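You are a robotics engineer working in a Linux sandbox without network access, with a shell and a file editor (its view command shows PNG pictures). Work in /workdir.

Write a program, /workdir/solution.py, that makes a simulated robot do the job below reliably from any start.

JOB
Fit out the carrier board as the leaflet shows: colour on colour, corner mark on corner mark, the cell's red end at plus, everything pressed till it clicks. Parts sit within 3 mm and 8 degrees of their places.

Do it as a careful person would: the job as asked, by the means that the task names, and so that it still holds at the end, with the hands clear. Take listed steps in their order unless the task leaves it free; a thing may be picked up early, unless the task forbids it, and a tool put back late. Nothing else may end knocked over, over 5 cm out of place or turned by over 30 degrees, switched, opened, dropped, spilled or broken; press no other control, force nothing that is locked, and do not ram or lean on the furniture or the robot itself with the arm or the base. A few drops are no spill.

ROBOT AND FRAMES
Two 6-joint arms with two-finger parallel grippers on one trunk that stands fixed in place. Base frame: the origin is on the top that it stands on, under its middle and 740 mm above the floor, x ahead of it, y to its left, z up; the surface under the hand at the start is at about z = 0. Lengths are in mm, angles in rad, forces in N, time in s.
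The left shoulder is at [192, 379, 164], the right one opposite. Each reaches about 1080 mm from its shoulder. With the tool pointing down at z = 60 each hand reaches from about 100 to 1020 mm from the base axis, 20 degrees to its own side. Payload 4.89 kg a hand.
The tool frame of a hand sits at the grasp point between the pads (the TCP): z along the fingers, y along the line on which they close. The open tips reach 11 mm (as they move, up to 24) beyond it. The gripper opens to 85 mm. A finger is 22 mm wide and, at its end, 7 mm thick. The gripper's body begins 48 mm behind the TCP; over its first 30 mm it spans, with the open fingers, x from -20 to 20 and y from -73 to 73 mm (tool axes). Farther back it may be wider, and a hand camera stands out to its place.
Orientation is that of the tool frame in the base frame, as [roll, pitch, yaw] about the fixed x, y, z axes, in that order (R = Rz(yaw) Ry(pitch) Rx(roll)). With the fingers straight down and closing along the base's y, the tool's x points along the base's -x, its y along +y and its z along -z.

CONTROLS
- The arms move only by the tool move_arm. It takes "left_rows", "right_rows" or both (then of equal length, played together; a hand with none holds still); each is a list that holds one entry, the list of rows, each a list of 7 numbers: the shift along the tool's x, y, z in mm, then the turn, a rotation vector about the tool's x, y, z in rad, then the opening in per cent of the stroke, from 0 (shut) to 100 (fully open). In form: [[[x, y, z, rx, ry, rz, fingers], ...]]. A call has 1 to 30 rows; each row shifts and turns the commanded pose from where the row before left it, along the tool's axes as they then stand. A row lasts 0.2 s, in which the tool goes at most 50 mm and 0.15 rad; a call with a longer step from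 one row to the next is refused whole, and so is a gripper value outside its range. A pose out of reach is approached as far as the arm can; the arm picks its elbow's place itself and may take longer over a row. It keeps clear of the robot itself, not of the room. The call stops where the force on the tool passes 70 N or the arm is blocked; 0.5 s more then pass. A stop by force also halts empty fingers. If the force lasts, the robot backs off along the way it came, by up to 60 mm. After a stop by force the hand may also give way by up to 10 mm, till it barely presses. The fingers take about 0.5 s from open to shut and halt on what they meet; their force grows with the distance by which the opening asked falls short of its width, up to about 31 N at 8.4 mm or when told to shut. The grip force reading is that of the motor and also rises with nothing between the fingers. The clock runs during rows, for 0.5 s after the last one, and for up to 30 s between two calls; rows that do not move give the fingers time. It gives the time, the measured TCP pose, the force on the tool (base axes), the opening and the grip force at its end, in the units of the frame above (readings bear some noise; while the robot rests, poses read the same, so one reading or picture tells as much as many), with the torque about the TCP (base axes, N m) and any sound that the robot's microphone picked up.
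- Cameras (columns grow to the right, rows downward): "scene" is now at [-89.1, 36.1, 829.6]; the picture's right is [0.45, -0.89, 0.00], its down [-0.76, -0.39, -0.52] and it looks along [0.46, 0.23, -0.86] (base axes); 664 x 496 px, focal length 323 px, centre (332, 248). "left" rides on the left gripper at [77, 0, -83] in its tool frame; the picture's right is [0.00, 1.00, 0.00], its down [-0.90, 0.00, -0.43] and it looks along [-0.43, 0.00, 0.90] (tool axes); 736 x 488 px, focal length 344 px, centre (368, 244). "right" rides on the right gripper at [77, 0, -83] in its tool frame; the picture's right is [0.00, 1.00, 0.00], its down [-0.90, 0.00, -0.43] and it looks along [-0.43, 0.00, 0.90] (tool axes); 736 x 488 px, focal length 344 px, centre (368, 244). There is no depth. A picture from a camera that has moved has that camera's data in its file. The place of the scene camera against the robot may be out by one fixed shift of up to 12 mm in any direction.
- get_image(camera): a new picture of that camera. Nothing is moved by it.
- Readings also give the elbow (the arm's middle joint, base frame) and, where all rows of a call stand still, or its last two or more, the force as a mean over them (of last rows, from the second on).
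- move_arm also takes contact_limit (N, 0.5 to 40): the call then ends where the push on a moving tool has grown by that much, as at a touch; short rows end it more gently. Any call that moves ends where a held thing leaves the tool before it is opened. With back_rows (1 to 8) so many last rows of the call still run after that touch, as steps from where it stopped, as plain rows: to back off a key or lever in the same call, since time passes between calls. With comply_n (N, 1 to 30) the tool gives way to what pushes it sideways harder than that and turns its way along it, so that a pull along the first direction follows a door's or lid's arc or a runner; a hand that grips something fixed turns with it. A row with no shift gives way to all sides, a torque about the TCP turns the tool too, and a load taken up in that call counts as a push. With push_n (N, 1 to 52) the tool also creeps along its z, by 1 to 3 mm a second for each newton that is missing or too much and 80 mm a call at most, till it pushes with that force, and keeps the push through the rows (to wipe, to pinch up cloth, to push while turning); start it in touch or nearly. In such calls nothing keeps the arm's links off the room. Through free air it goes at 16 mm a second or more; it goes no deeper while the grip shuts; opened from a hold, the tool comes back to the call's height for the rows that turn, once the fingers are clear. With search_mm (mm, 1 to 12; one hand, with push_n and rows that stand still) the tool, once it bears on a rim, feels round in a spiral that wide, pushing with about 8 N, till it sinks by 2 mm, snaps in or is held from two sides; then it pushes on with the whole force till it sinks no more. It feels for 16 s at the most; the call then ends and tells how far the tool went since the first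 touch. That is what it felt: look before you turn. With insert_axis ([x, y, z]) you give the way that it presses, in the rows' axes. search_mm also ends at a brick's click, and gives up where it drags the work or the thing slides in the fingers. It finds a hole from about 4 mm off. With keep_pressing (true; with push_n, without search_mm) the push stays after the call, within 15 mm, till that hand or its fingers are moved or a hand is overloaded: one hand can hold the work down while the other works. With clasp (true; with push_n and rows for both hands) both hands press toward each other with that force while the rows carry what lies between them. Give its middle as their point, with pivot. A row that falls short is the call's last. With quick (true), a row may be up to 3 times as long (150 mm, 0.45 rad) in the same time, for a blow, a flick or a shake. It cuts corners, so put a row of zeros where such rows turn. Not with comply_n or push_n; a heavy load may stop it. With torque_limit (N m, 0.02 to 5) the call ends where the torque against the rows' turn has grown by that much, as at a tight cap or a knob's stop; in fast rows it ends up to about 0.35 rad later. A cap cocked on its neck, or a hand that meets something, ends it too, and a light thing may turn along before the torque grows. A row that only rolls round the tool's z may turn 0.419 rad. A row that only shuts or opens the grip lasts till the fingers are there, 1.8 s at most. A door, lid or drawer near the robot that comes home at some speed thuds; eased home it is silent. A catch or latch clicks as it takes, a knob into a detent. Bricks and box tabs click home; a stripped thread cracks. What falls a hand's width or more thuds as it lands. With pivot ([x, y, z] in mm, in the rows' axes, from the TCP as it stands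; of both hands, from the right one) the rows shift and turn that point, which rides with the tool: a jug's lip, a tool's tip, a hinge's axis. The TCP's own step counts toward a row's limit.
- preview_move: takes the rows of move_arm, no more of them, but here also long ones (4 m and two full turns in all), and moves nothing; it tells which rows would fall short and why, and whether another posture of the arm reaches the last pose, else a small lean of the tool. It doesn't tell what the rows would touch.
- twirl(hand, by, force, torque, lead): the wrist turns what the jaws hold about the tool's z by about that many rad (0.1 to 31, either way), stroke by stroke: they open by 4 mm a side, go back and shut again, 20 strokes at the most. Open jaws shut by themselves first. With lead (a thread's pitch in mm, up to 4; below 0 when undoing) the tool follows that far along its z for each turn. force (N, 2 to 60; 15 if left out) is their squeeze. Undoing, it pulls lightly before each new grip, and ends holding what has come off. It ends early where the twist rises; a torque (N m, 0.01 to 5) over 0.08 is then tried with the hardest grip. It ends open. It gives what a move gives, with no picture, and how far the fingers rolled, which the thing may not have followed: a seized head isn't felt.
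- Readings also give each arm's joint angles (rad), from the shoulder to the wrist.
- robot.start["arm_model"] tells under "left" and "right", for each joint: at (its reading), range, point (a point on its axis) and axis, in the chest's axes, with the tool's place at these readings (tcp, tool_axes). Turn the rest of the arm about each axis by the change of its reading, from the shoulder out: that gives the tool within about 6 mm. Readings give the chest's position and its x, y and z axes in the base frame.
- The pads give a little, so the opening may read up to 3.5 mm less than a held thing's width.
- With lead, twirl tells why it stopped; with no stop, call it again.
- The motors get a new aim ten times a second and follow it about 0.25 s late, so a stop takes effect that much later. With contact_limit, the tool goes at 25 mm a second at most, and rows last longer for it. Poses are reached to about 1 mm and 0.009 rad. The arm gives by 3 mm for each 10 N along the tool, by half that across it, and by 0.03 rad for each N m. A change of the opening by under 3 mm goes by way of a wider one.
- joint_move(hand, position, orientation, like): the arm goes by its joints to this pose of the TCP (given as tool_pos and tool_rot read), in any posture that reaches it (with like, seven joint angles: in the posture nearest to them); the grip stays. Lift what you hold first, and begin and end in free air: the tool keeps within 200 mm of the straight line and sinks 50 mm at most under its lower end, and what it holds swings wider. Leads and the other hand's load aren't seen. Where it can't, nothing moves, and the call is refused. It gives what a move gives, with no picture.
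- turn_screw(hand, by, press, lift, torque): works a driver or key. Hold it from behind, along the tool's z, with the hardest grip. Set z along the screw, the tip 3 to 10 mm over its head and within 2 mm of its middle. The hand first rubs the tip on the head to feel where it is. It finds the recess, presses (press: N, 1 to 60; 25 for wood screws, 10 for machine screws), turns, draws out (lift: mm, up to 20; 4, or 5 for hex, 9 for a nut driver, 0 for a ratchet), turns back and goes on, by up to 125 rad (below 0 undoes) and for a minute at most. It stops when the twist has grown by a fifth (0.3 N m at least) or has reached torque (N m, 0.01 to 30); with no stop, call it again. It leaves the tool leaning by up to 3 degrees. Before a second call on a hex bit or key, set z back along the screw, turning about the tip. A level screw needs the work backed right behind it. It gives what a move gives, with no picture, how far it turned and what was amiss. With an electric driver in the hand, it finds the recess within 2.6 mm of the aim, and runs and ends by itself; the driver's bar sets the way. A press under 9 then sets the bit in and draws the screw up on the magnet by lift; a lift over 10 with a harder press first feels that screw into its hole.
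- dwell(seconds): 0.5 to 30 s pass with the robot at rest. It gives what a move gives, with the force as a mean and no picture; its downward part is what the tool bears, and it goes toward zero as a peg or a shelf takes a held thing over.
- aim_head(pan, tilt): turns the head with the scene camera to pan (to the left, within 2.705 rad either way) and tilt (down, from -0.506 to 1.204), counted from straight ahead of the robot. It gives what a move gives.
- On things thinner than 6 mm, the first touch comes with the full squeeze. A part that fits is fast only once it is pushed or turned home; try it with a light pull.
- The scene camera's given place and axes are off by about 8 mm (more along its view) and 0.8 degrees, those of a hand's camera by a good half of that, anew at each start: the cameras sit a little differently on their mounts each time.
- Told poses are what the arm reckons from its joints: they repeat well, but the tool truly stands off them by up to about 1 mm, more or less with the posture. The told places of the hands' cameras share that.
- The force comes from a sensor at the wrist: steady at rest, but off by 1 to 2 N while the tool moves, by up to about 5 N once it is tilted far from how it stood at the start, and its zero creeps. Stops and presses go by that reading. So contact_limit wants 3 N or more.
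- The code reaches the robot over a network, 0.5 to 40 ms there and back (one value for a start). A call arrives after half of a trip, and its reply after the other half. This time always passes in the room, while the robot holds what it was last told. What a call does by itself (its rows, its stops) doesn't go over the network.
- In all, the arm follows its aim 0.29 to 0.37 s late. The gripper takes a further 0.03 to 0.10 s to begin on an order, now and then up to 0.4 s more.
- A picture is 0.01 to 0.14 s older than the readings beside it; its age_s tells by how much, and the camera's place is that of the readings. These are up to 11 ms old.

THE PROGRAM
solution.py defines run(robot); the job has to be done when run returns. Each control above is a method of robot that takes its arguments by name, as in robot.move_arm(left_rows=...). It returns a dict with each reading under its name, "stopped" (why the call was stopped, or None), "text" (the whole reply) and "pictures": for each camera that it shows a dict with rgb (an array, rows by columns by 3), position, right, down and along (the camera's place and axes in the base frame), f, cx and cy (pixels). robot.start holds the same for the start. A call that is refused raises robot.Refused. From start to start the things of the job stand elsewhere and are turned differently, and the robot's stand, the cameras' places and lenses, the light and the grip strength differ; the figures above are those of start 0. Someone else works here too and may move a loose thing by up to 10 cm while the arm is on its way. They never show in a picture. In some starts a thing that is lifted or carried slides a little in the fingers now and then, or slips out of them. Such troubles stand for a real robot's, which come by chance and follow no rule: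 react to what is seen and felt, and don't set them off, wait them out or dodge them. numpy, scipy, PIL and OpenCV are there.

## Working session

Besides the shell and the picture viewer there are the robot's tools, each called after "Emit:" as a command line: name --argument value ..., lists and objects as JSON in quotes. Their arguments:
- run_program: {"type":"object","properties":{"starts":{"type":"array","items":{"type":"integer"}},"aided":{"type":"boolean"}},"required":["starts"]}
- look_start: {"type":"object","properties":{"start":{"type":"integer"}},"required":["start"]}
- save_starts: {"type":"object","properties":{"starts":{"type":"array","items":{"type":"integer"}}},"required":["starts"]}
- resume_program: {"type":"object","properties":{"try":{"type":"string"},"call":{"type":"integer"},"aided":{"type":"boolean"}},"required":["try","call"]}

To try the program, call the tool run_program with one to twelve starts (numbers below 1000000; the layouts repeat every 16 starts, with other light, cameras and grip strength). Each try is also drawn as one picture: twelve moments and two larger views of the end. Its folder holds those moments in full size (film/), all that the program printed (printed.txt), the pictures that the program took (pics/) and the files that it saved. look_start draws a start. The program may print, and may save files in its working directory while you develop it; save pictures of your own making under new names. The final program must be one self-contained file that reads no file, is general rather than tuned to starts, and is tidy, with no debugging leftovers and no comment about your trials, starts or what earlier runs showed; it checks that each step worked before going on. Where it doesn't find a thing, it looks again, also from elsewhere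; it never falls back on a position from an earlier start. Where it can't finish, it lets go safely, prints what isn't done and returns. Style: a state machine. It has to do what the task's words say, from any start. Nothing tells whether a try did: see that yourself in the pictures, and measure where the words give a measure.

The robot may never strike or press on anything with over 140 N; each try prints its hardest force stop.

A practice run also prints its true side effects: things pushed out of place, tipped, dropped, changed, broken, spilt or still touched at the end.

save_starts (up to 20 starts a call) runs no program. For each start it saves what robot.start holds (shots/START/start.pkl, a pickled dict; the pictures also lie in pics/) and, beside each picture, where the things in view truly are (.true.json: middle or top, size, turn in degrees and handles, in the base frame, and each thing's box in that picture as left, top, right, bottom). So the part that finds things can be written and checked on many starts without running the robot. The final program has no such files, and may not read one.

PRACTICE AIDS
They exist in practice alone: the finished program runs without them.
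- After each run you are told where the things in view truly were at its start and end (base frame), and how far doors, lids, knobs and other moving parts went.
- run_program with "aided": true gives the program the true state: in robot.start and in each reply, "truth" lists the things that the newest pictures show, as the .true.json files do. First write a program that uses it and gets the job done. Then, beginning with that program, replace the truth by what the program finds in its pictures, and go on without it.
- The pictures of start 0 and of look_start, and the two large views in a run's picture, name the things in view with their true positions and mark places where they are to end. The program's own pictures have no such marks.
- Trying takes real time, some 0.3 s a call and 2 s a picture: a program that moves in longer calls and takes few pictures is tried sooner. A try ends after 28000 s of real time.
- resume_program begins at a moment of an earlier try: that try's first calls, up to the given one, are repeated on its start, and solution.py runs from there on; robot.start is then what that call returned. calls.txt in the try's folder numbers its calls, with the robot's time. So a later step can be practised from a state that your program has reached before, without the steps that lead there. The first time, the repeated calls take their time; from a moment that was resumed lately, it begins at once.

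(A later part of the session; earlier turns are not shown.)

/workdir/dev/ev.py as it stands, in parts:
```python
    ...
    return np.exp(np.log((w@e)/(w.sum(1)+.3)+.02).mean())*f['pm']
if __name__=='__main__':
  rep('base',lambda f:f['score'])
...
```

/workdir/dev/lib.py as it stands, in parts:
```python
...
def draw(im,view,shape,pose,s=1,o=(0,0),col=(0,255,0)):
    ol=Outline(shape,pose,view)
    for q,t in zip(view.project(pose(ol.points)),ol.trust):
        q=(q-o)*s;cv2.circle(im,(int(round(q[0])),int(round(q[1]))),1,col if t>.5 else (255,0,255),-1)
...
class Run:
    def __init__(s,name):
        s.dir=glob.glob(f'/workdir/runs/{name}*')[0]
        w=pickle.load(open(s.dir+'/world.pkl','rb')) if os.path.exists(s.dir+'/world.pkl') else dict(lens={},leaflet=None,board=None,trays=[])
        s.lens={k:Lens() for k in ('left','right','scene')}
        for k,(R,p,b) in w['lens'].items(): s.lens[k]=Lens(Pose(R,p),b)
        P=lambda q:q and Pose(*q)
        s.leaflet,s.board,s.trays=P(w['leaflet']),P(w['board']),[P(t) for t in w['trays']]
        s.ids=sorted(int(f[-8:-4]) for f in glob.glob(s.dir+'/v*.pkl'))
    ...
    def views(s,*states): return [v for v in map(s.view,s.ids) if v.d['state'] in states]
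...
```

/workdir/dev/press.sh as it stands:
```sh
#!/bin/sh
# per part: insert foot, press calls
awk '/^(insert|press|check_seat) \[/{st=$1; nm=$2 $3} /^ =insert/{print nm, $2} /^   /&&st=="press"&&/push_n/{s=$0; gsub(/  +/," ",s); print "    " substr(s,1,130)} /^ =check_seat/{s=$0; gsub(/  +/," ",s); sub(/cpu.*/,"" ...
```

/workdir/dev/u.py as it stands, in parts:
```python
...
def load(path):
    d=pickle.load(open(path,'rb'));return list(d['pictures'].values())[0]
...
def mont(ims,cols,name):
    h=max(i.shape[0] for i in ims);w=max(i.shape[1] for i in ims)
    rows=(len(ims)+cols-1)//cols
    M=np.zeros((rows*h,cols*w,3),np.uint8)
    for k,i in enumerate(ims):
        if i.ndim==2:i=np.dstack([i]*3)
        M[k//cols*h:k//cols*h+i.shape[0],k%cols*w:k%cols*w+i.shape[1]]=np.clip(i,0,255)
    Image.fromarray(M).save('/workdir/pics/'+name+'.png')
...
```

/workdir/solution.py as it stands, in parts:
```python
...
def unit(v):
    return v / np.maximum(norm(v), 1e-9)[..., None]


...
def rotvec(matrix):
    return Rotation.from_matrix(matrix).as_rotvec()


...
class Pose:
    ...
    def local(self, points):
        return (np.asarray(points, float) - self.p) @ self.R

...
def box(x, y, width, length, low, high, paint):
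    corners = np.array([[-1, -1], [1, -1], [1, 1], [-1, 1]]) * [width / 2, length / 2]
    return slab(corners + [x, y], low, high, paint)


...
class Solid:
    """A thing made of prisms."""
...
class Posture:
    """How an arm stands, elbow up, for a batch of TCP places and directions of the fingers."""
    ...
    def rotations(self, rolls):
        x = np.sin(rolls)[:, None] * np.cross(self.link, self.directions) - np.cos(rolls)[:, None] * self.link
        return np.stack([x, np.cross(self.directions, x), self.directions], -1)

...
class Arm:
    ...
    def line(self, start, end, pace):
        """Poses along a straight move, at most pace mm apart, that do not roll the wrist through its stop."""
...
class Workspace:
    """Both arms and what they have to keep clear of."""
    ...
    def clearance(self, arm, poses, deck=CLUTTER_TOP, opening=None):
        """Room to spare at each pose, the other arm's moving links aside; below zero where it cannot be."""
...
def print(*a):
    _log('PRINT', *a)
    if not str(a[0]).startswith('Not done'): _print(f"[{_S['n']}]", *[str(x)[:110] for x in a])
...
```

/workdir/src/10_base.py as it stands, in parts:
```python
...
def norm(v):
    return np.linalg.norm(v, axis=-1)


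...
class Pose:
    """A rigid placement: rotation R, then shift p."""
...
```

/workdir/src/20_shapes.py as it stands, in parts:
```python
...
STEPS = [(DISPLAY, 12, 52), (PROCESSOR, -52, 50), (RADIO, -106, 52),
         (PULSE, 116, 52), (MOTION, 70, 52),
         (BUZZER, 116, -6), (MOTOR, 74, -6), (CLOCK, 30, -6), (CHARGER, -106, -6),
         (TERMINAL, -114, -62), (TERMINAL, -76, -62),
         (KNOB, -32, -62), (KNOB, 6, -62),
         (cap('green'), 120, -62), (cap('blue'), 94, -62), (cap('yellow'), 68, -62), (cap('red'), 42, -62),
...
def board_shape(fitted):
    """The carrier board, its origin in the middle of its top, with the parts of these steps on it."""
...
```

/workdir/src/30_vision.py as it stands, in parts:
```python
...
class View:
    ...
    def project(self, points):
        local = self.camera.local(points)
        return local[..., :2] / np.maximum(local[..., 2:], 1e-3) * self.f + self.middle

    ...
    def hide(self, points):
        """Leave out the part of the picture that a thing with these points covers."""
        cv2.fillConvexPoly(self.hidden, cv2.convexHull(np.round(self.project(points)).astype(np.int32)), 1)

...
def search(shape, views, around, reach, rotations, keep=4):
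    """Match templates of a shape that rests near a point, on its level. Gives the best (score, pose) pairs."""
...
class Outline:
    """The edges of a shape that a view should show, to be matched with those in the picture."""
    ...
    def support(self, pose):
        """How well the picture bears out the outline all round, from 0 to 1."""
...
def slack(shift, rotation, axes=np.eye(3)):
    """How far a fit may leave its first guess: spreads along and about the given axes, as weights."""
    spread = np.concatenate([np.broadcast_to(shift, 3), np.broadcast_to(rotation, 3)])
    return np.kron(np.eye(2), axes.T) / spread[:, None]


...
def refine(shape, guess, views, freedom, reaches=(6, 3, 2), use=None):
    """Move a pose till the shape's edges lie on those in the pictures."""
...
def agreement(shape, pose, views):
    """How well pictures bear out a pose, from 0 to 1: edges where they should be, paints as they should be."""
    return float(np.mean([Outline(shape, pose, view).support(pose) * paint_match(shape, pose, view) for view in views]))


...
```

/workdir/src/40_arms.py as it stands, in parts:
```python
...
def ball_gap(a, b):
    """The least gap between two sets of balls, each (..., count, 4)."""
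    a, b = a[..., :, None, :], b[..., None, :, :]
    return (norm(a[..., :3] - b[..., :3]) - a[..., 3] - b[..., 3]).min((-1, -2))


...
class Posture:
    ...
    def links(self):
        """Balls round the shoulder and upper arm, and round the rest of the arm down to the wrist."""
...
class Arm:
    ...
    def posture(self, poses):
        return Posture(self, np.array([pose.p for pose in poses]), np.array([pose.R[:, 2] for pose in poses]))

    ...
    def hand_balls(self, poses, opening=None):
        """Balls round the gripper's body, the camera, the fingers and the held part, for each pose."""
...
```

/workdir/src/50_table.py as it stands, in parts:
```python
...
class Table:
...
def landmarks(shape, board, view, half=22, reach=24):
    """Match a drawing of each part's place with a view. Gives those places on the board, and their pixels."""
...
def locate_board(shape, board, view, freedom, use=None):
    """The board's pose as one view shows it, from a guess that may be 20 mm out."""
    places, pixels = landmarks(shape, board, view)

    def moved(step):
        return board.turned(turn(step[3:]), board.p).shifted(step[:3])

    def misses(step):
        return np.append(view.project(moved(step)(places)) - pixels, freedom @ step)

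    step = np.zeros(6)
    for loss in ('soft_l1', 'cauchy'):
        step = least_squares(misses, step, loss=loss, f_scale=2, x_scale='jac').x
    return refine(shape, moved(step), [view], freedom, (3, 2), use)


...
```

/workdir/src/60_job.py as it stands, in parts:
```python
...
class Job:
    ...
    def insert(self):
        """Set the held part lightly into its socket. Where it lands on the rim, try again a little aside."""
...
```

View /workdir/pics/a.png

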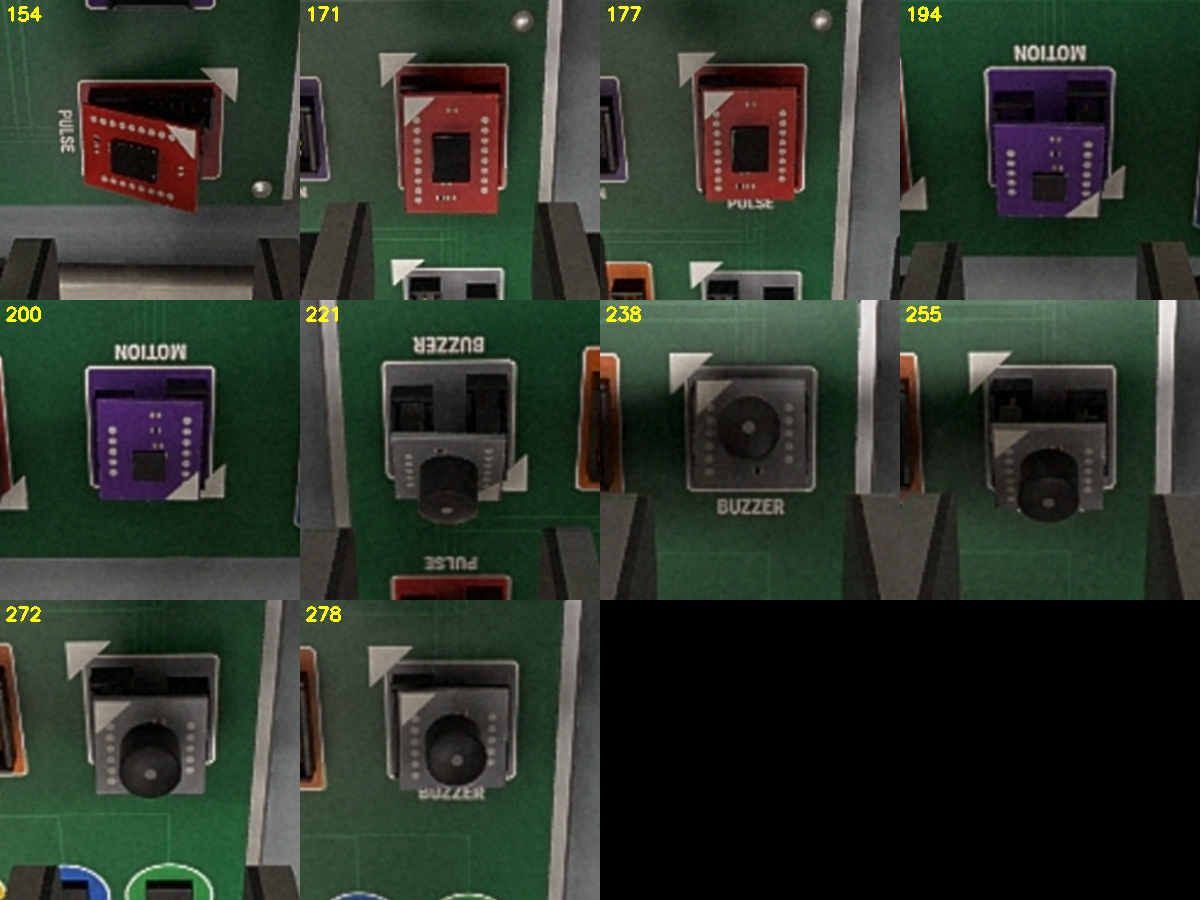

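```bash
cd /workdir; dev/press.sh 015_start14 | sed 's/score=//; s/w0.0\/0.0 g1[0-9] //' | grep -v 'cap\]' | cut -c1-110 | head -75; sed -i "s|s.dir=glob.glob(f'/workdir/runs/{name}\*')\[0\]|s.dir=sorted(glob.glob(f'/workdir/runs/{name}*'))[0]|" dev/lib.py
```

```text
PRINT pick: the fingers closed to 41.3 mm on a part of 46 mm
[display]t=247.7 foot=5.65
       0.33 <[339.9 7.9 23.6] y-89.0 t2.0> ERR [ 1.7 -1.1 4.9] yaw -0.0 tt 17 
     71 l n6 [343.3 6.5 57.2] F [ 2.6 3.1 26.4] w0.0/0.0 g34 {'push_n': 28.0}
       0.79 <[339.2 7.7 20.5] y-89.4 t6.5> ERR [ 0.9 -1.3 0.1] yaw -0.4 tt 7 
     77 l n6 [339.8 7.6 55.2] F [-7.6 6.4 34.7] w0.0/0.0 g33 {'push_n': 36.0} heard: snap
       0.72 <[340.1 7.8 18.5] y-88.9 t1.0> ERR [ 0.2 -1.2 0.1] yaw 0.1 tt 0 
[processor]t=308.6 foot=6.28
       0.51 <[336.2 72.7 23.7] y-88.6 t0.8> ERR [-0.8 -0.2 1.4] yaw -0.6 tt 5 
     102 r n6 [335.7 72.1 54.7] F [-6.5 -5.2 21.3] w0.0/0.0 g34 {'push_n': 28.0} heard: snap
       0.65 <[335.8 72.7 19.1] y-88.6 t1.9> ERR [-0.1 -0.1 0.2] yaw 0.4 tt 0 
[radio]t=360.9 foot=5.62
       0.41 <[337.7 126. 22.9] y-88.8 t1.2> ERR [-1.2 -0.9 2.5] yaw 0.2 tt 13 
     128 l n6 [336.3 125.5 55.7] F [-11.1 1.1 20.7] w0.0/0.0 g34 {'push_n': 28.0} heard: snap
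       0.68 <[337.5 126. 19.5] y-89.3 t1.4> ERR [-0.3 -1. 1.2] yaw -0.3 tt 1 
[pulsesensor] foot=6.19
       0.15 <[341.9 -96.1 25.7] y-89.1 t1.2> ERR [ 1.9 -1. 8.4] yaw 0.9 tt 26 
[pulsesensor] foot=4.79
       0.74 <[341.4 -96. 22.5] y-89.1 t7.4> ERR [-0.8 -1.1 -1.1] yaw -0.1 tt 7 
     174 l n6 [341.9 -96.2 55.1] F [-7.7 5.8 23.7] w0.0/0.0 g34 {'push_n': 28.0} heard: snap
       0.69 <[342.2 -95.7 17.3] y-89.1 t1.5> ERR [ 0.2 -0.9 -1. ] yaw -0.1 tt 1 
[motionsensor] foot=6.03
       0.38 <[341.5 -50.1 25.5] y-89.2 t3.0> ERR [-0.8 -1.2 2. ] yaw 0.8 tt 8 
     197 l n6 [340.5 -50.6 54.7] F [-7.8 1.9 22. ] w0.0/0.0 g34 {'push_n': 28.0} heard: snap
       0.76 <[341.1 -50. 19.3] y-89.3 t2.3> ERR [ 0.2 -1.2 0.8] yaw -0.3 tt 2 
[buzzer]t=556.4 foot=5.39
       0.19 <[283.5 -97.5 24.1] y-89.0 t2.9> ERR [-3. -1.5 4.6] yaw 1.0 tt 28 
[buzzer]t=591.0 foot=6.36
       0.25 <[284.1 -96.9 19.9] y-89.0 t1.9> ERR [-2.7 -1.1 -0.4] yaw 0.0 tt 25 
[buzzer]t=619.5 foot=5.97
       0.16 <[284.2 -96.5 25.1] y-89.2 t3.4> ERR [ 4.3 -1.1 3.5] yaw -0.2 tt 22 
[buzzer]t=648.9 foot=5.15
       0.80 <[283.3 -97.1 22.1] y-89.1 t4.7> ERR [-0.9 -1.1 -2.6] yaw -0.1 tt 4 
     275 l n6 [283.6 -98.9 63.3] F [-6.4 3.5 19.5] w0.0/0.0 g34 {'push_n': 28.0} heard: snap
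       0.80 <[283.7 -96.7 17.7] y-89.3 t5.1> ERR [-0. -0.5 -1.3] yaw 0.7 tt 5 
[motor]t=705.8 foot=5.74
       0.75 <[283.9 -54.2 21. ] y-89.1 t11.9> ERR [ 1.5 -0.2 -2.3] yaw -0.1 tt 15 
     301 r n6 [285.3 -54.3 55.5] F [ 4. -3.1 23.4] w0.0/0.0 g34 {'push_n': 28.0} heard: snap
       0.71 <[282.7 -54.3 17.5] y-88.9 t0.6> ERR [ 0.7 -0.2 -0.6] yaw 0.1 tt 0 
PRINT pick: the fingers closed to 21.6 mm on a part of 26 mm
[clock]t=791.3 foot=5.64
       0.13 <[282.2 -11.6 20.6] y-88.9 t3.8> ERR [ 3.6 -1.5 1.7] yaw 1.1 tt 34 
[clock]t=828.0 foot=4.81
       0.18 <[282.3 -11.3 22.1] y-89.2 t1.2> ERR [ 2.4 -1.3 4.9] yaw -0.2 tt 31 
[clock]t=859.0 foot=4.97
       0.15 <[282.1 -11.2 21.7] y-89.1 t2.6> ERR [ 2.3 -1.2 4.2] yaw -0.1 tt 32 
[clock]t=890.0 foot=5.39
       0.18 <[282.4 -11.3 24.4] y-89.2 t0.8> ERR [ 2.4 -1.2 6.2] yaw 0.8 tt 27 
[clock]t=923.6 foot=6.17
       0.66 <[283.2 -11.5 21.1] y-89.3 t9.6> ERR [ 2.2 -1.3 -2.9] yaw -0.3 tt 9 
     412 l n6 [283.5 -12.3 55.4] F [-1. 3.7 27.6] w0.0/0.0 g34 {'push_n': 28.0} heard: snap
       0.71 <[282.8 -11.2 18.5] y-89.2 t2.6> ERR [ 0.5 -1.2 0. ] yaw -0.2 tt 2 
[charger]t=1028.9 foot=6.06
       0.21 <[280.7 124.7 21.8] y-88.6 t4.7> ERR [ 3.2 -1.3 2.6] yaw 0.4 tt 23 
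[charger]t=1147.2 foot=1.21
       0.09 <[280.4 124.1 18. ] y-89.1 t5.4> ERR [-0.7 6.7 -2.1] yaw 0.9 tt 0 
PRINT The charger is given up.
PRINT carry: carrying was stopped: out of reach
PRINT carry: carrying was stopped: out of reach
[terminalblock] foot=1.14
       0.65 <[224.9 131.6 21.1] y-89.0 t5.9> ERR [ 0.8 -1.4 0.6] yaw 180.0 tt 0 
     573 l n6 [223.6 131.3 63. ] F [-3.2 2.9 15.2] w0.0/0.0 g33 {'push_n': 15.0} heard: snap
       0.68 <[224. 131.5 18.6] y-89.3 t1.8> ERR [ 0.7 -1.4 -0.5] yaw 179.7 tt 0 
PRINT align: the board is not where it was
     598 l n6 [224.9 93. 63. ] F [-3.7 3.4 14.5] w0.0/0.0 g34 {'push_n': 15.0} heard: snap
       0.55 <[224.3 93.3 19.2] y-89.2 t2.8> ERR [ 0.3 -1.2 -0.2] yaw -0.2 tt 0 
[knob]t=1364.2 foot=7.87
       0.58 <[225.3 49.8 26.7] y-89.0 t0.8> ERR [ 0.3 -0.3 0.6] yaw 0.0 tt 0 
     622 l n6 [225.5 49.9 65.6] F [-2.5 3. 11.5] w0.0/0.0 g33 {'push_n': 11.0} heard: snap
       0.80 <[225.7 49.8 24.8] y-89.1 t2.0> ERR [ 0.5 -1.2 -0.5] yaw 0.0 tt 0 
[knob]t=1416.7 foot=7.65
       0.60 <[225.3 12. 26.8] y-88.8 t4.4> ERR [-0.5 -0.5 0.1] yaw 0.0 tt 0 
     646 r n6 [225.8 13.7 65.2] F [-1.6 -1.7 11. ] w0.0/0.0 g33 {'push_n': 11.0} heard: snap
       0.76 <[225.1 12.4 25.1] y-88.9 t1.7> ERR [ 0.4 -0.5 -0.2] yaw 0.0 tt 0 
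       0.63 <[ 228.2 -102.4 23.4] y-89.0 t1.2> truth? 
```

```bash
cd /workdir; grep -n -A24 '^align \[charger' runs/015_start1/log.txt | head -24 | sed 's/  */ /g; s/stopped in row.*//' | cut -c1-190; grep -B8 -A3 'out of reach' runs/015_start14/log.txt | head -24| sed 's/  */ /g' | cut -c1-260;  grep -B12 -m1 'closed to' runs/015_start14/log.txt | sed 's/  */ /g' | cut -c1-200
```

```text
802:align [charger] t=876.4
803- 410 picture right
804- =align score=0.70 <[375.1 47.3 47.8] y-88.8 t0.8> ERR [ 0. 0.3 -0.4] yaw 0.2 tt 0 moved [ 0.1 -0.1 -0.6] [-0. -0.6 -0. ] home <[375.1 44.6 16.1] y-88.5 t0.0> cpu 0.7
805-insert [charger] t=876.4
806- 411 r n4 [375.3 45.1 55.3] F [-0.7 -1.4 1.2] w24.1/19.0 g11 
807- 412 r n8 [375.1 44.8 52.8] F [-0.6 -1.5 1.8] w24.1/19.0 g11 {'contact_limit': 4} 
808- 413 r n4 [374.5 44.8 55.6] F [-0.9 -1. 0.7] w24.1/19.0 g11 
809- 414 r n8 [374.3 45. 52.8] F [-0.3 -1. 1.5] w24.1/19.0 g11 {'contact_limit': 4} 
810- 415 r n4 [377.3 45. 55.3] F [-0.4 -1. 0.4] w24.1/19.0 g11 
811- 416 r n8 [377.2 45.1 52.8] F [-0.7 -1.3 1.4] w24.1/19.0 g11 {'contact_limit': 4} 
812- 417 r n4 [375.7 45.9 55.4] F [-0.4 -1.6 0.5] w24.1/19.0 g10 
813- 418 r n8 [375.9 47. 53.6] F [-0.3 2.6 -0.1] w24.1/19.0 g11 {'contact_limit': 4} 
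814- 419 r n4 [375.5 42.3 55.9] F [-0.6 -1.2 0.6] w24.1/19.0 g10 
815- 420 r n8 [375.6 41.1 51.3] F [-0.3 -3.5 -0.4] w24.1/19.0 g10 {'contact_limit': 4} 
816- 421 r n4 [371.7 45.2 56.3] F [-0.3 -1.6 0.8] w24.1/19.0 g11 
817- 422 r n9 [371.9 45.2 52.7] F [-0.4 -0.8 1.5] w24.1/19.0 g10 {'contact_limit': 4} 
818- 423 r n4 [378.9 45.3 55.3] F [-0.9 -1.4 0.4] w24.1/19.0 g10 
819- 424 r n8 [379.1 45.4 52.9] F [-0.7 -1.3 1.3] w24.1/19.0 g11 {'contact_limit': 4} 
820- 425 r n4 [375.3 44.2 55.8] F [ 0. -1.7 0.8] w24.1/19.0 g11 
821- 426 r n8 [375.4 44.2 52.8] F [-0.5 -1.3 1.9] w24.1/19.0 g11 {'contact_limit': 4} 
822- 427 r n3 [375.1 44.1 52.6] F [-1.2 -1.8 0.7] w30.1/30.0 g0 
823- 428 r n6 [374.9 44.4 97.2] F [-0.6 -0.8 0.5] w30.1/30.0 g0 
824- =insert foot=9.10 cpu 0.1
825-check_seat [charger] t=904.7
 41 l n15 [336.1 350.8 85.3] F [ 0.1 -0.2 -0.1] w85.3/85.0 g0 
 42 picture left
 =inspect display:0.80<[288.3 390.9 2.8] y51.9 t0.0> ERR [ 1.3 -0.1 -1.2] yaw -0.1 tt 0 near [] cpu 3.3
choose_grasp [display] t=186.3
 =choose_grasp left direct cost 5.5 w46.0 open 54.0 lean 0 [20. 0. -5.] <[12. 52. 0.4] y0.0 t0.0> cpu 1.6
pick [display] t=186.3
 43 l n26 [275.4 375.5 72.8] F [ 0.1 -0.8 0.2] w54.3/54.0 g0 
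 44 picture left
 45 l n3 [275.8 374.6 56.7] F [ 0.1 -0.6 0.2] w54.3/54.0 g0 left hand out of reach, approached as far as the arm can: row 2 (row 2: the arm would meet the robot's body; short by 5.0 mm and 0.0 rad)
 46 l n12 [275.8 374.5 56.5] F [-0.1 -0.5 0.1] w54.3/54.0 g0 {'contact_limit': 5}
 47 l n3 [275.8 374.5 56.5] F [ 0.1 -0.6 0.1] w41.3/41.0 g0 
 48 l n3 [275.8 374.5 56.5] F [ 0. -0.7 0.2] w54.3/54.0 g0 
--
 422 l n7 [155.5 501.1 73.1] F [-0.3 -0.5 0.2] w31.6/32.0 g0 
 423 picture left
 424 l n3 [155.8 501. 49.8] F [-0.3 -1.2 0.3] w31.6/32.0 g0 
 425 l n9 [156.4 501.5 28.4] F [-0.5 -0.8 0.3] w31.6/32.0 g0 {'contact_limit': 5}
 426 l n3 [156.4 501.5 28.4] F [-0.7 -0.8 0.6] w24.0/19.0 g21 
 =pick score=0.70 <[149.4 500.4 -0.8] y-80.7 t0.0> ERR [ 0.4 -0.6 -0.8] yaw 0.3 tt 0 cpu 0.2
carry [charger] t=981.2
 427 l n7 [156.4 500.8 76.6] F [-0.2 -0.9 -0.1] w24.0/19.0 g21 
 428 l n28 [170.1 483.3 76.4] F [-0.6 -0.6 0.1] w24.0/19.0 g22 left hand out of reach, approached as far as the arm can: row 3 (row 3: the arm would meet the robot's body; short by 12.0 mm and 0.07 rad)
 429 l n3 [170.1 483.4 76.4] F [-0.4 -0.7 0. ] w24.0/19.0 g21 
 430 l n1 [169.9 483.6 78.3] F [-0.4 -0.7 -0.1] w24.0/19.0 g21 
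 42 picture left
 =inspect display:0.80<[288.3 390.9 2.8] y51.9 t0.0> ERR [ 1.3 -0.1 -1.2] yaw -0.1 tt 0 near [] cpu 3.3
choose_grasp [display] t=186.3
 =choose_grasp left direct cost 5.5 w46.0 open 54.0 lean 0 [20. 0. -5.] <[12. 52. 0.4] y0.0 t0.0> cpu 1.6
pick [display] t=186.3
 43 l n26 [275.4 375.5 72.8] F [ 0.1 -0.8 0.2] w54.3/54.0 g0 
 44 picture left
 45 l n3 [275.8 374.6 56.7] F [ 0.1 -0.6 0.2] w54.3/54.0 g0 left hand out of reach, approached as far as the arm can: row 2 (row 2: the arm would meet the robot's body; short by 5.0 mm and 0.0 rad)
 46 l n12 [275.8 374.5 56.5] F [-0.1 -0.5 0.1] w54.3/54.0 g0 {'contact_limit': 5}
 47 l n3 [275.8 374.5 56.5] F [ 0.1 -0.6 0.1] w41.3/41.0 g0 
 48 l n3 [275.8 374.5 56.5] F [ 0. -0.7 0.2] w54.3/54.0 g0 
 =pick score=0.69 <[288.1 390.5 2.8] y52.2 t0.0> ERR [ 1.1 -0.5 -1.2] yaw 0.2 tt 0 cpu 0.2
PRINT pick: the fingers closed to 41.3 mm on a part of 46 mm
```

```bash
cd /workdir; cat > dev/probe_body.py <<'EOF'

import re, pickle
def run(robot):
    ws = Workspace(robot); ws.furniture = Solid([box(0,0,1,1,5000,5001,'white')]); out = []
    arm = ws.arms[0]
    shown = 0
    for heading in (-1.2, 0, 1.2, 2.2):
      for z in (25, 56, 80, 130):
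        for lean in (0, -0.35):
          for roll in np.arange(-2.8, 2.9, 0.7):
            o = np.array([np.cos(heading), np.sin(heading), 0]); d = unit(lean * o - Z)
            radii = np.arange(250, 60, -8.0)
            places = arm.shoulder * (1, 1, 0) + radii[:, None] * o + Z * z
            post = Posture(arm, places, np.tile(d, (len(radii), 1)))
            poses = list(map(Pose, post.rotations(np.full(len(radii), roll)), places))
            lead = arm.line(arm.pose, poses[0], 40); lead = [lead[int(i)] for i in np.linspace(len(lead) / 6, len(lead) - 1, 6)][:-1]
            rows, before = [], arm.pose
            for p in lead + poses:
                rows.append([*map(float, before.local(p.p)), *map(float, rotvec(before.R.T @ p.R)), 40.0]); before = p
            try: text = robot.preview_move(left_rows=[rows])['text']
            except robot.Refused as e: text = 'REFUSED ' + str(e)
            if shown < 3: print(text[:700]); shown += 1
            out.append((heading, z, lean, roll, radii, ws.clearance(arm, poses, -9, 34), text, [(p.R, p.p) for p in poses]))
    pickle.dump((arm.shoulder, out), open('probe.pkl', 'wb'))
EOF
cat src/[1-4]*.py dev/probe_body.py > solution.py
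```

```text
(no output)
```

Emit:
run_program --starts '[14]' --aided true

```text
start 14: the program ran to its end; ended at 3 s after 288 calls; force stops 0; side effects: none; picture: runs/016_start14/film.png
truly, at the start (base frame, mm): green carrier board middle [287.0, 20.0, 18.0], turned -89.0 degrees; teal radio module middle [367.0, 429.0, 11.0], turned 174.0 degrees; black processor module middle [149.0, 140.0, 7.0], turned 5.0 degrees; blue display module middle [287.0, 391.0, 11.0], turned 52.0 degrees; purple motion sensor module middle [262.0, 241.0, 10.0], turned -118.0 degrees; red pulse sensor module middle [463.0, 264.0, 6.0], turned -51.0 degrees; yellow clock module middle [471.0, 400.0, 7.0], turned -69.0 degrees; orange vibration module middle [90.0, 204.0, 7.0], turned 98.0 degrees; grey buzzer module middle [82.0, 130.0, 10.0], turned 166.0 degrees; green terminal block middle [117.0, -144.0, 10.0], turned 161.0 degrees; knurled silver knob middle [128.0, -49.0, 8.0], turned 132.0 degrees; knurled silver knob middle [390.0, -283.0, 12.0], turned 85.0 degrees; yellow button cap middle [115.0, -239.0, 5.0], turned -12.0 degrees; blue button cap middle [386.0, -332.0, 9.0], turned 81.0 degrees; green button cap middle [158.0, -350.0, 9.0], turned -116.0 degrees; blue lithium cell middle [347.0, -335.0, 11.0], turned 75.0 degrees
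truly, at the end (base frame, mm): green carrier board middle [287.0, 20.0, 18.0], turned -89.0 degrees; teal radio module middle [367.0, 429.0, 11.0], turned 174.0 degrees; black processor module middle [149.0, 140.0, 7.0], turned 5.0 degrees; blue display module middle [287.0, 391.0, 11.0], turned 52.0 degrees; purple motion sensor module middle [262.0, 241.0, 10.0], turned -118.0 degrees; red pulse sensor module middle [463.0, 264.0, 6.0], turned -51.0 degrees; yellow clock module middle [471.0, 400.0, 7.0], turned -69.0 degrees; orange vibration module middle [90.0, 204.0, 7.0], turned 98.0 degrees; grey buzzer module middle [82.0, 130.0, 10.0], turned 166.0 degrees; green terminal block middle [117.0, -144.0, 10.0], turned 161.0 degrees; knurled silver knob middle [128.0, -49.0, 8.0], turned 132.0 degrees; knurled silver knob middle [390.0, -283.0, 12.0], turned 85.0 degrees; yellow button cap middle [115.0, -239.0, 5.0], turned -12.0 degrees; blue button cap middle [386.0, -332.0, 9.0], turned 81.0 degrees; green button cap middle [158.0, -350.0, 9.0], turned -116.0 degrees; blue lithium cell middle [347.0, -335.0, 11.0], turned 75.0 degrees
left hand would fall short: row 7, 8, 9, 10, 11, 12, 13, 14, 15, 16, 17, 18, 19, 20, 21, 22, 23, 24, 25, 26, 27, 28, 29 (row 7: the arm would meet the robot's body; short by 9.0 mm and 0.035 rad; no clear posture reaches the last pose from here)
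left hand would fall short: row 6, 7, 8, 9, 10, 11, 12, 13, 14, 15, 16, 17, 18, 19, 20, 21, 22, 23, 24, 25, 26, 27, 28, 29 (row 6: the arm would meet the robot's body; short by 3.0 mm and 0.0 rad; no clear posture reaches the last pose from here)
left hand would fall short: row 7, 8, 9, 10, 11, 12, 13, 14, 15, 16, 17, 18, 19, 20, 21, 22, 23, 24, 25, 26, 27, 28, 29 (row 7: the arm would meet the robot's body; short by 9.0 mm and 0.017 rad; no clear posture reaches the last pose from here)
```

```bash
cd /workdir; cat > /tmp/a.py <<'EOF'
import sys,re;sys.path.insert(0,'/workdir/dev')
from lib import *
sh,out=pickle.load(open('runs/016_start14/probe.pkl','rb'));print(sh)
import collections
T=collections.OrderedDict();why=collections.Counter()
for h,z,lean,roll,radii,cl,text,poses in out:
    m=re.search(r'fall short: row (\d+)',text)
    w=re.search(r'\(row \d+: ([^;]*);',text)
    if w: why[w.group(1)]+=1
    i=int(m.group(1))-6 if m else len(radii)
    r=radii[i-1] if i>0 else 999
    bad=np.flatnonzero(cl<0); mine=radii[bad[0]-1] if len(bad) and bad[0]>0 else 999
    T.setdefault((h,z,lean),[]).append(f"{r:3.0f}{'b' if w and 'body' in w.group(1) else ' '}/{mine:3.0f}")
print(why)
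for k,v in T.items():
    if k[0] in(0,-1.2,2.2): print(k,' '.join(v))
EOF
python /tmp/a.py
```

```text
[ 60. 420. 164.]
Counter({"the arm would meet the robot's body": 288})
(-1.2, 25, 0) 250b/226 999b/226 250b/226 999b/226 999b/234 999b/226 250b/226 250b/226 999b/226
(-1.2, 25, -0.35) 154b/130 154b/138 154b/146 162b/170 178b/194 154b/170 154b/146 154b/146 154b/138
(-1.2, 56, 0) 226b/186 226b/202 226b/202 226b/218 234b/242 226b/226 226b/202 226b/202 226b/186
(-1.2, 56, -0.35) 138b/130 162b/154 162b/162 162b/178 178b/194 154b/178 162b/162 154b/154 154b/138
(-1.2, 80, 0) 202b/186 202b/202 210b/210 202b/218 226b/242 202b/226 210b/210 202b/202 202b/186
(-1.2, 80, -0.35) 138b/138 170b/162 162b/170 162b/178 170b/194 154b/170 170b/170 146b/162 146b/138
(-1.2, 130, 0) 186b/186 210b/202 210b/202 186b/210 210b/226 194b/210 210b/210 210b/202 186b/186
(-1.2, 130, -0.35) 146b/146 170b/162 162b/162 146b/162 138b/170 162b/154 170b/162 154b/154 130b/138
(0, 25, 0) 250b/226 250b/226 250b/226 250b/226 250b/234 250b/226 250b/226 250b/226 250b/226
(0, 25, -0.35) 154b/130 154b/138 154b/146 162b/170 178b/194 154b/170 154b/146 162b/146 154b/138
(0, 56, 0) 226b/210 226b/210 226b/210 226b/218 234b/242 226b/226 226b/210 226b/210 226b/210
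(0, 56, -0.35) 146b/130 162b/154 162b/162 170b/178 178b/194 154b/178 162b/162 162b/154 154b/138
(0, 80, 0) 202b/218 202b/218 210b/218 202b/218 226b/242 202b/226 210b/218 202b/218 202b/218
(0, 80, -0.35) 138b/138 170b/162 170b/170 162b/178 170b/194 162b/170 170b/170 146b/162 146b/138
(0, 130, 0) 186b/226 210b/226 218b/226 186b/226 210b/226 194b/226 218b/226 210b/226 186b/226
(0, 130, -0.35) 146b/146 170b/162 162b/162 146b/162 138b/170 162b/154 170b/162 154b/154 138b/146
(2.2, 25, 0) 999b/226 999b/226 999b/226 999b/226 999b/234 999b/226 999b/226 999b/226 999b/226
(2.2, 25, -0.35) 999b/130 999b/138 999b/146 999b/170 999b/194 999b/170 999b/146 999b/146 999b/138
(2.2, 56, 0) 999b/210 999b/210 999b/210 999b/218 999b/242 999b/226 999b/210 999b/210 999b/210
(2.2, 56, -0.35) 999b/130 999b/154 999b/162 999b/178 999b/194 999b/178 999b/162 999b/154 999b/138
(2.2, 80, 0) 999b/210 999b/210 999b/210 999b/218 999b/242 999b/226 999b/210 999b/210 999b/210
(2.2, 80, -0.35) 999b/138 999b/162 999b/170 999b/178 999b/194 999b/170 999b/170 999b/162 999b/138
(2.2, 130, 0) 999b/210 999b/210 999b/210 999b/210 999b/226 999b/210 999b/210 999b/210 999b/210
(2.2, 130, -0.35) 999b/146 999b/162 999b/162 999b/162 999b/170 999b/154 999b/162 999b/154 999b/138
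```

```bash
cd /workdir; cat > /tmp/a.py <<'EOF'
import sys,re;sys.path.insert(0,'/workdir/dev')
from lib import *
sh,out=pickle.load(open('runs/016_start14/probe.pkl','rb'))
class R: start=pickle.load(open('shots/14/start.pkl','rb'))
ws=Workspace(R);arm=ws.arms[0]
F=[];Yv=[];info=[]
for h,z,lean,roll,radii,cl,text,poses in out:
    m=re.search(r'fall short: row (\d+)',text)
    i=int(m.group(1))-6
    if i<0 or h>2: continue
    poses=[Pose(*p) for p in poses[:i+1]]
    po=arm.posture(poses);up,lo=po.links();hand=arm.hand_balls(poses,34);wide=arm.hand_balls(poses,85)
    f=np.array([ball_gap(lo[:,3:11],arm.pedestal),ball_gap(lo[:,11:14],arm.pedestal),ball_gap(lo[:,14:],arm.pedestal),ball_gap(lo[:,11:14],up[:,:4]),ball_gap(lo[:,-3:],up),ball_gap(hand,arm.pedestal),ball_gap(wide,arm.pedestal),ball_gap(hand,up),ball_gap(wide,up),po.stretch]).T
    F.append(f);Yv+= [0]*i+[1];info+=[(h,z,lean,round(roll,1))]*(i+1)
F=np.vstack(F);Yv=np.array(Yv)
np.set_printoptions(precision=0,suppress=True,linewidth=160)
mn=F[Yv==0].min(0);print('min ok',mn)
ex=(F[Yv==1]<mn)
print('explained',ex.sum(0),ex.any(1).sum(),Yv.sum())
for k in (4,8,12): print(k,(F[Yv==1]<mn+k).any(1).sum(),(F[Yv==1]<mn+k).sum(0),(F[Yv==0]<mn+k).any(1).sum())
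for j in np.flatnonzero(Yv==1)[:72:3]: print(info[j],F[j]-mn)
EOF
python /tmp/a.py
```

```text
min ok [ 19.  12.  55.  23.  27.  -7.  -7. -15. -16. 151.]
explained [30 30  3 30  5  6 10 24 23 30] 61 216
4 137 [75 75  6 75 23 11 21 42 43 75] 44
8 160 [78 78 36 78 47 13 26 52 55 78] 109
12 178 [96 96 36 96 53 21 39 59 84 96] 170
(-1.2, 25, 0, np.float64(-2.8)) [ -6.  -6.  51.  -6.  49. 122. 122. 100. 101.  -6.]
(-1.2, 25, 0, np.float64(-0.7)) [  0.   0.  59.   0.  59. 101.  89.  68.  70.   0.]
(-1.2, 25, 0, np.float64(1.4)) [-6. -6. 51. -6. 49. 86. 86. 86. 83. -6.]
(-1.2, 25, -0.35, np.float64(-2.8)) [-6. -7.  5. -6.  5. 50. 55. 49. 50. -6.]
(-1.2, 25, -0.35, np.float64(-0.7)) [ 0.  0. 13.  0. 15. 27. 14.  8.  9.  0.]
(-1.2, 25, -0.35, np.float64(1.4)) [-6. -7.  5. -6.  5. 29. 27. 25. 22. -6.]
(-1.2, 56, 0, np.float64(-2.8)) [ 1.  1. 31.  1. 25. 97. 97. 70. 72.  1.]
(-1.2, 56, 0, np.float64(-0.7)) [ 1.  1. 31.  1. 25. 67. 55. 25. 27.  1.]
(-1.2, 56, 0, np.float64(1.4)) [ 1.  1. 31.  1. 25. 59. 59. 46. 42.  1.]
(-1.2, 56, -0.35, np.float64(-2.8)) [ 9.  9. -8.  9. -9. 32. 36. 24. 25.  9.]
(-1.2, 56, -0.35, np.float64(-0.7)) [25. 25. 16. 25. 19. 28. 13. -1.  0. 25.]
(-1.2, 56, -0.35, np.float64(1.4)) [25. 25. 16. 25. 19. 36. 32. 18.  9. 25.]
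(-1.2, 80, 0, np.float64(-2.8)) [12. 12. 14. 12.  3. 75. 75. 40. 42. 12.]
(-1.2, 80, 0, np.float64(-0.7)) [12. 12. 14. 12.  3. 43. 31. -5. -3. 12.]
(-1.2, 80, 0, np.float64(1.4)) [15. 15. 21. 15. 13. 39. 39. 19. 13. 15.]
(-1.2, 80, -0.35, np.float64(-2.8)) [31. 31. -2. 31. -2. 33. 37. 16. 16. 31.]
(-1.2, 80, -0.35, np.float64(-0.7)) [46. 46. 21. 46. 25. 27. 14. -1.  0. 46.]
(-1.2, 80, -0.35, np.float64(1.4)) [51. 51. 29. 51. 34. 47. 40. 20.  8. 51.]
(-1.2, 130, 0, np.float64(-2.8)) [57. 57. 22. 58. 14. 58. 55. 22. 23. 58.]
(-1.2, 130, 0, np.float64(-0.7)) [57. 57. 22. 58. 14. 28. 14. -2. -4. 58.]
(-1.2, 130, 0, np.float64(1.4)) [63. 63. 42. 63. 39. 50. 50. 21.  7. 63.]
(-1.2, 130, -0.35, np.float64(-2.8)) [80. 82. 26. 82. 32. 41. 47. 22. 15. 82.]
(-1.2, 130, -0.35, np.float64(-0.7)) [80. 82. 26. 82. 32. 14.  0.  2.  3. 82.]
(-1.2, 130, -0.35, np.float64(1.4)) [91. 95. 47. 95. 55. 48. 40. 25. 10. 95.]
```

```bash
cd /workdir; cat > dev/boardeval.py <<'EOF'
import sys;sys.path.insert(0,'/workdir/dev')
from lib import *
np.set_printoptions(precision=1,suppress=True,linewidth=160)
def cases(names):
    for name in names:
        r=Run(name)
        for v in r.views('align','check_seat'):
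            d=v.d;step=STEPS[d['step']];shape=board_shape([STEPS[i] for i in d['fitted']])
            if d['held']: v.hide((Pose(*d['tool'])@Pose(*d['held']))(step[0].shape.points))
            yield name,r,v,step,shape,Pose(*d['board'])
if __name__=='__main__':
  ims=[]
  for name,r,v,step,shape,B in cases(sys.argv[1:]):
    site=B((*step[1:],0));fr=slack((8,8,1),(0.002,0.002,0.04))
    b=locate_board(shape,B,v,fr,lambda p:norm(p-site)<130)
    e=b((*step[1:],0))-r.board((*step[1:],0));ag=agreement(shape,b,[v]);su=Outline(shape,b,v).support(b)
    if abs(e[2])>1.3 or norm(e[:2])>2.6 or ag<0.3:
        pl,px=landmarks(shape,B,v)
        print(name,v.n,v.d['side'],v.d['state'],step[0].name,e,f'ag {ag:.2f} sup {su:.2f} marks',len(pl),norm(v.project(b(pl))-px))
        im=v.rgb.copy();draw(im,v,shape,b);cv2.putText(im,str(v.n),(5,20),0,.6,(255,255,0),2);ims.append(im)
  mont(ims[:4],2,'a')
EOF
python dev/boardeval.py 015_start1 015_start14
```

```text
015_start1 66 left align processor [-2.8 -1.   5. ] ag 0.15 sup 0.22 marks 4 [2.1 7.8 0.2 1.1]
015_start1 410 right align charger [-0.1 -2.9 -2.3] ag 0.31 sup 0.39 marks 5 [0.2 2.2 1.9 1.3 3.9]
015_start1 559 right align knob [-1.6 -0.5  0.6] ag 0.18 sup 0.24 marks 9 [ 0.5  2.6  7.9  7.8  3.3  0.6  1.   1.8 22.2]
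015_start14 588 left align terminal block [0.9 1.7 0.3] ag 0.22 sup 0.32 marks 3 [3.9 1.  2.5]
```

View /workdir/pics/a.png

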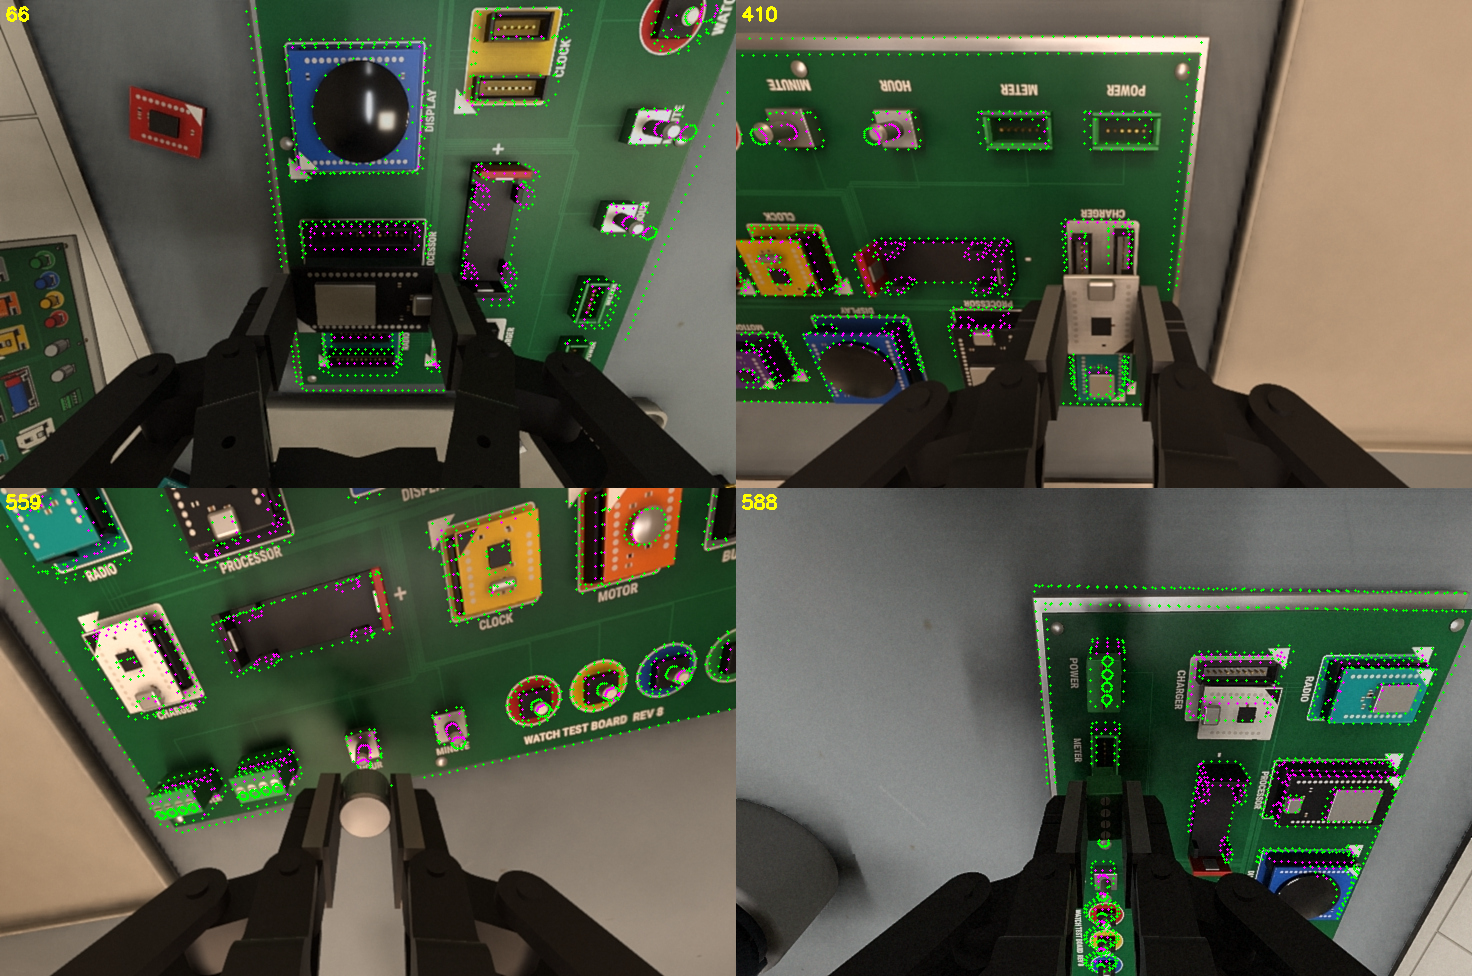

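```bash
cd /workdir; python - <<'EOF'
import re
p='src/50_table.py';s=open(p).read()
s=s.replace("""    return refine(shape, moved(step), [view], freedom, (3, 2), use)
""","""    fits = [refine(shape, guess, [view], freedom, (8, 4, 2), use) for guess in (board, moved(step))]
    return max(fits, key=lambda fit: Outline(shape, fit, view, use).support(fit))
""")
open(p,'w').write(s)
EOF
cat > /tmp/a.py <<'EOF'
import sys;sys.path.insert(0,'/workdir/dev')
from boardeval import *
import collections
E=collections.defaultdict(list)
for name,r,v,step,shape,B in cases(['015_start1','015_start14','013_start1']):
    site=B((*step[1:],0));row=[]
    for zs in (1,0.1):
        fr=slack((8,8,zs),(0.002,0.002,0.04))
        b=locate_board(shape,B,v,fr,lambda p:norm(p-site)<130)
        row+=list(b((*step[1:],0))-r.board((*step[1:],0)))+[Outline(shape,b,v).support(b)*10,agreement(shape,b,[v])*10]
    E[name,v.d['side']].append(row)
for k,a in E.items():
    a=np.array(a);print(k,len(a));print('  med',np.median(a,0),'\n  std',a.std(0),'\n  min',a.min(0),'\n  max',a.max(0))
EOF
time python /tmp/a.py
```

```text
Still running in the background as job /tmp/bash_jobs.1000/4a7132d7f36f (pid 3749).
```

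```bash
cat /tmp/bash_jobs.1000/4a7132d7f36f/stdout /tmp/bash_jobs.1000/4a7132d7f36f/stderr
```

```text
('015_start1', 'left') 20
  med [-2.1 -0.9  0.3  7.6  6.3 -2.1 -0.9  0.2  7.6  6.3] 
  std [0.1 0.1 0.2 0.5 0.6 0.1 0.1 0.2 0.5 0.5] 
  min [-2.3 -1.1 -0.3  6.5  5.  -2.3 -1.1 -0.2  6.4  5.1] 
  max [-1.8 -0.5  0.6  8.2  6.9 -1.8 -0.6  0.5  8.3  6.9]
('015_start1', 'right') 51
  med [-0.  -0.2  0.1  7.5  6.3 -0.  -0.2  0.1  7.4  6.2] 
  std [0.2 0.2 0.3 0.5 0.5 0.2 0.2 0.2 0.5 0.5] 
  min [-0.3 -0.6 -0.4  5.7  4.3 -0.4 -0.6 -0.3  5.7  4.3] 
  max [0.4 0.1 0.7 8.  6.9 0.4 0.1 0.6 8.  7. ]
('015_start14', 'left') 56
  med [ 0.6 -1.2  0.2  7.4  5.9  0.6 -1.2  0.1  7.3  6. ] 
  std [0.2 0.1 0.2 0.5 0.6 0.2 0.1 0.2 0.5 0.5] 
  min [ 0.2 -1.5 -0.3  5.6  4.5  0.2 -1.5 -0.2  6.   4.7] 
  max [ 1.2 -0.9  0.7  8.1  6.7  1.1 -0.9  0.6  8.1  6.7]
('015_start14', 'right') 15
  med [-0.1 -0.2  0.2  7.5  6.4 -0.  -0.2  0.1  7.5  6.4] 
  std [0.1 0.1 0.2 0.3 0.2 0.1 0.1 0.1 0.3 0.2] 
  min [-0.3 -0.4 -0.2  7.3  6.2 -0.3 -0.4 -0.1  7.3  6.2] 
  max [ 0.1 -0.   0.3  8.4  7.   0.1 -0.   0.2  8.4  7. ]
('013_start1', 'left') 22
  med [-2.  -0.7  0.3  7.   5.7 -2.1 -0.7  0.2  7.1  5.7] 
  std [0.1 0.1 0.1 0.4 0.5 0.1 0.1 0.1 0.4 0.4] 
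  min [-2.2 -1.  -0.1  6.2  4.6 -2.2 -1.  -0.1  6.3  4.6] 
  max [-1.9 -0.5  0.5  7.5  6.4 -1.9 -0.5  0.4  7.5  6.3]
('013_start1', 'right') 51
  med [-0.  -0.2  0.1  7.3  6.2  0.  -0.2  0.   7.2  6.2] 
  std [0.1 0.1 0.3 0.4 0.5 0.1 0.1 0.2 0.4 0.5] 
  min [-0.3 -0.3 -0.9  6.   4.6 -0.3 -0.4 -0.7  6.   4.5] 
  max [0.4 0.2 0.5 7.8 6.7 0.3 0.3 0.5 7.8 6.6]

real	10m48.649s
user	19m17.007s
sys	0m44.836s
```

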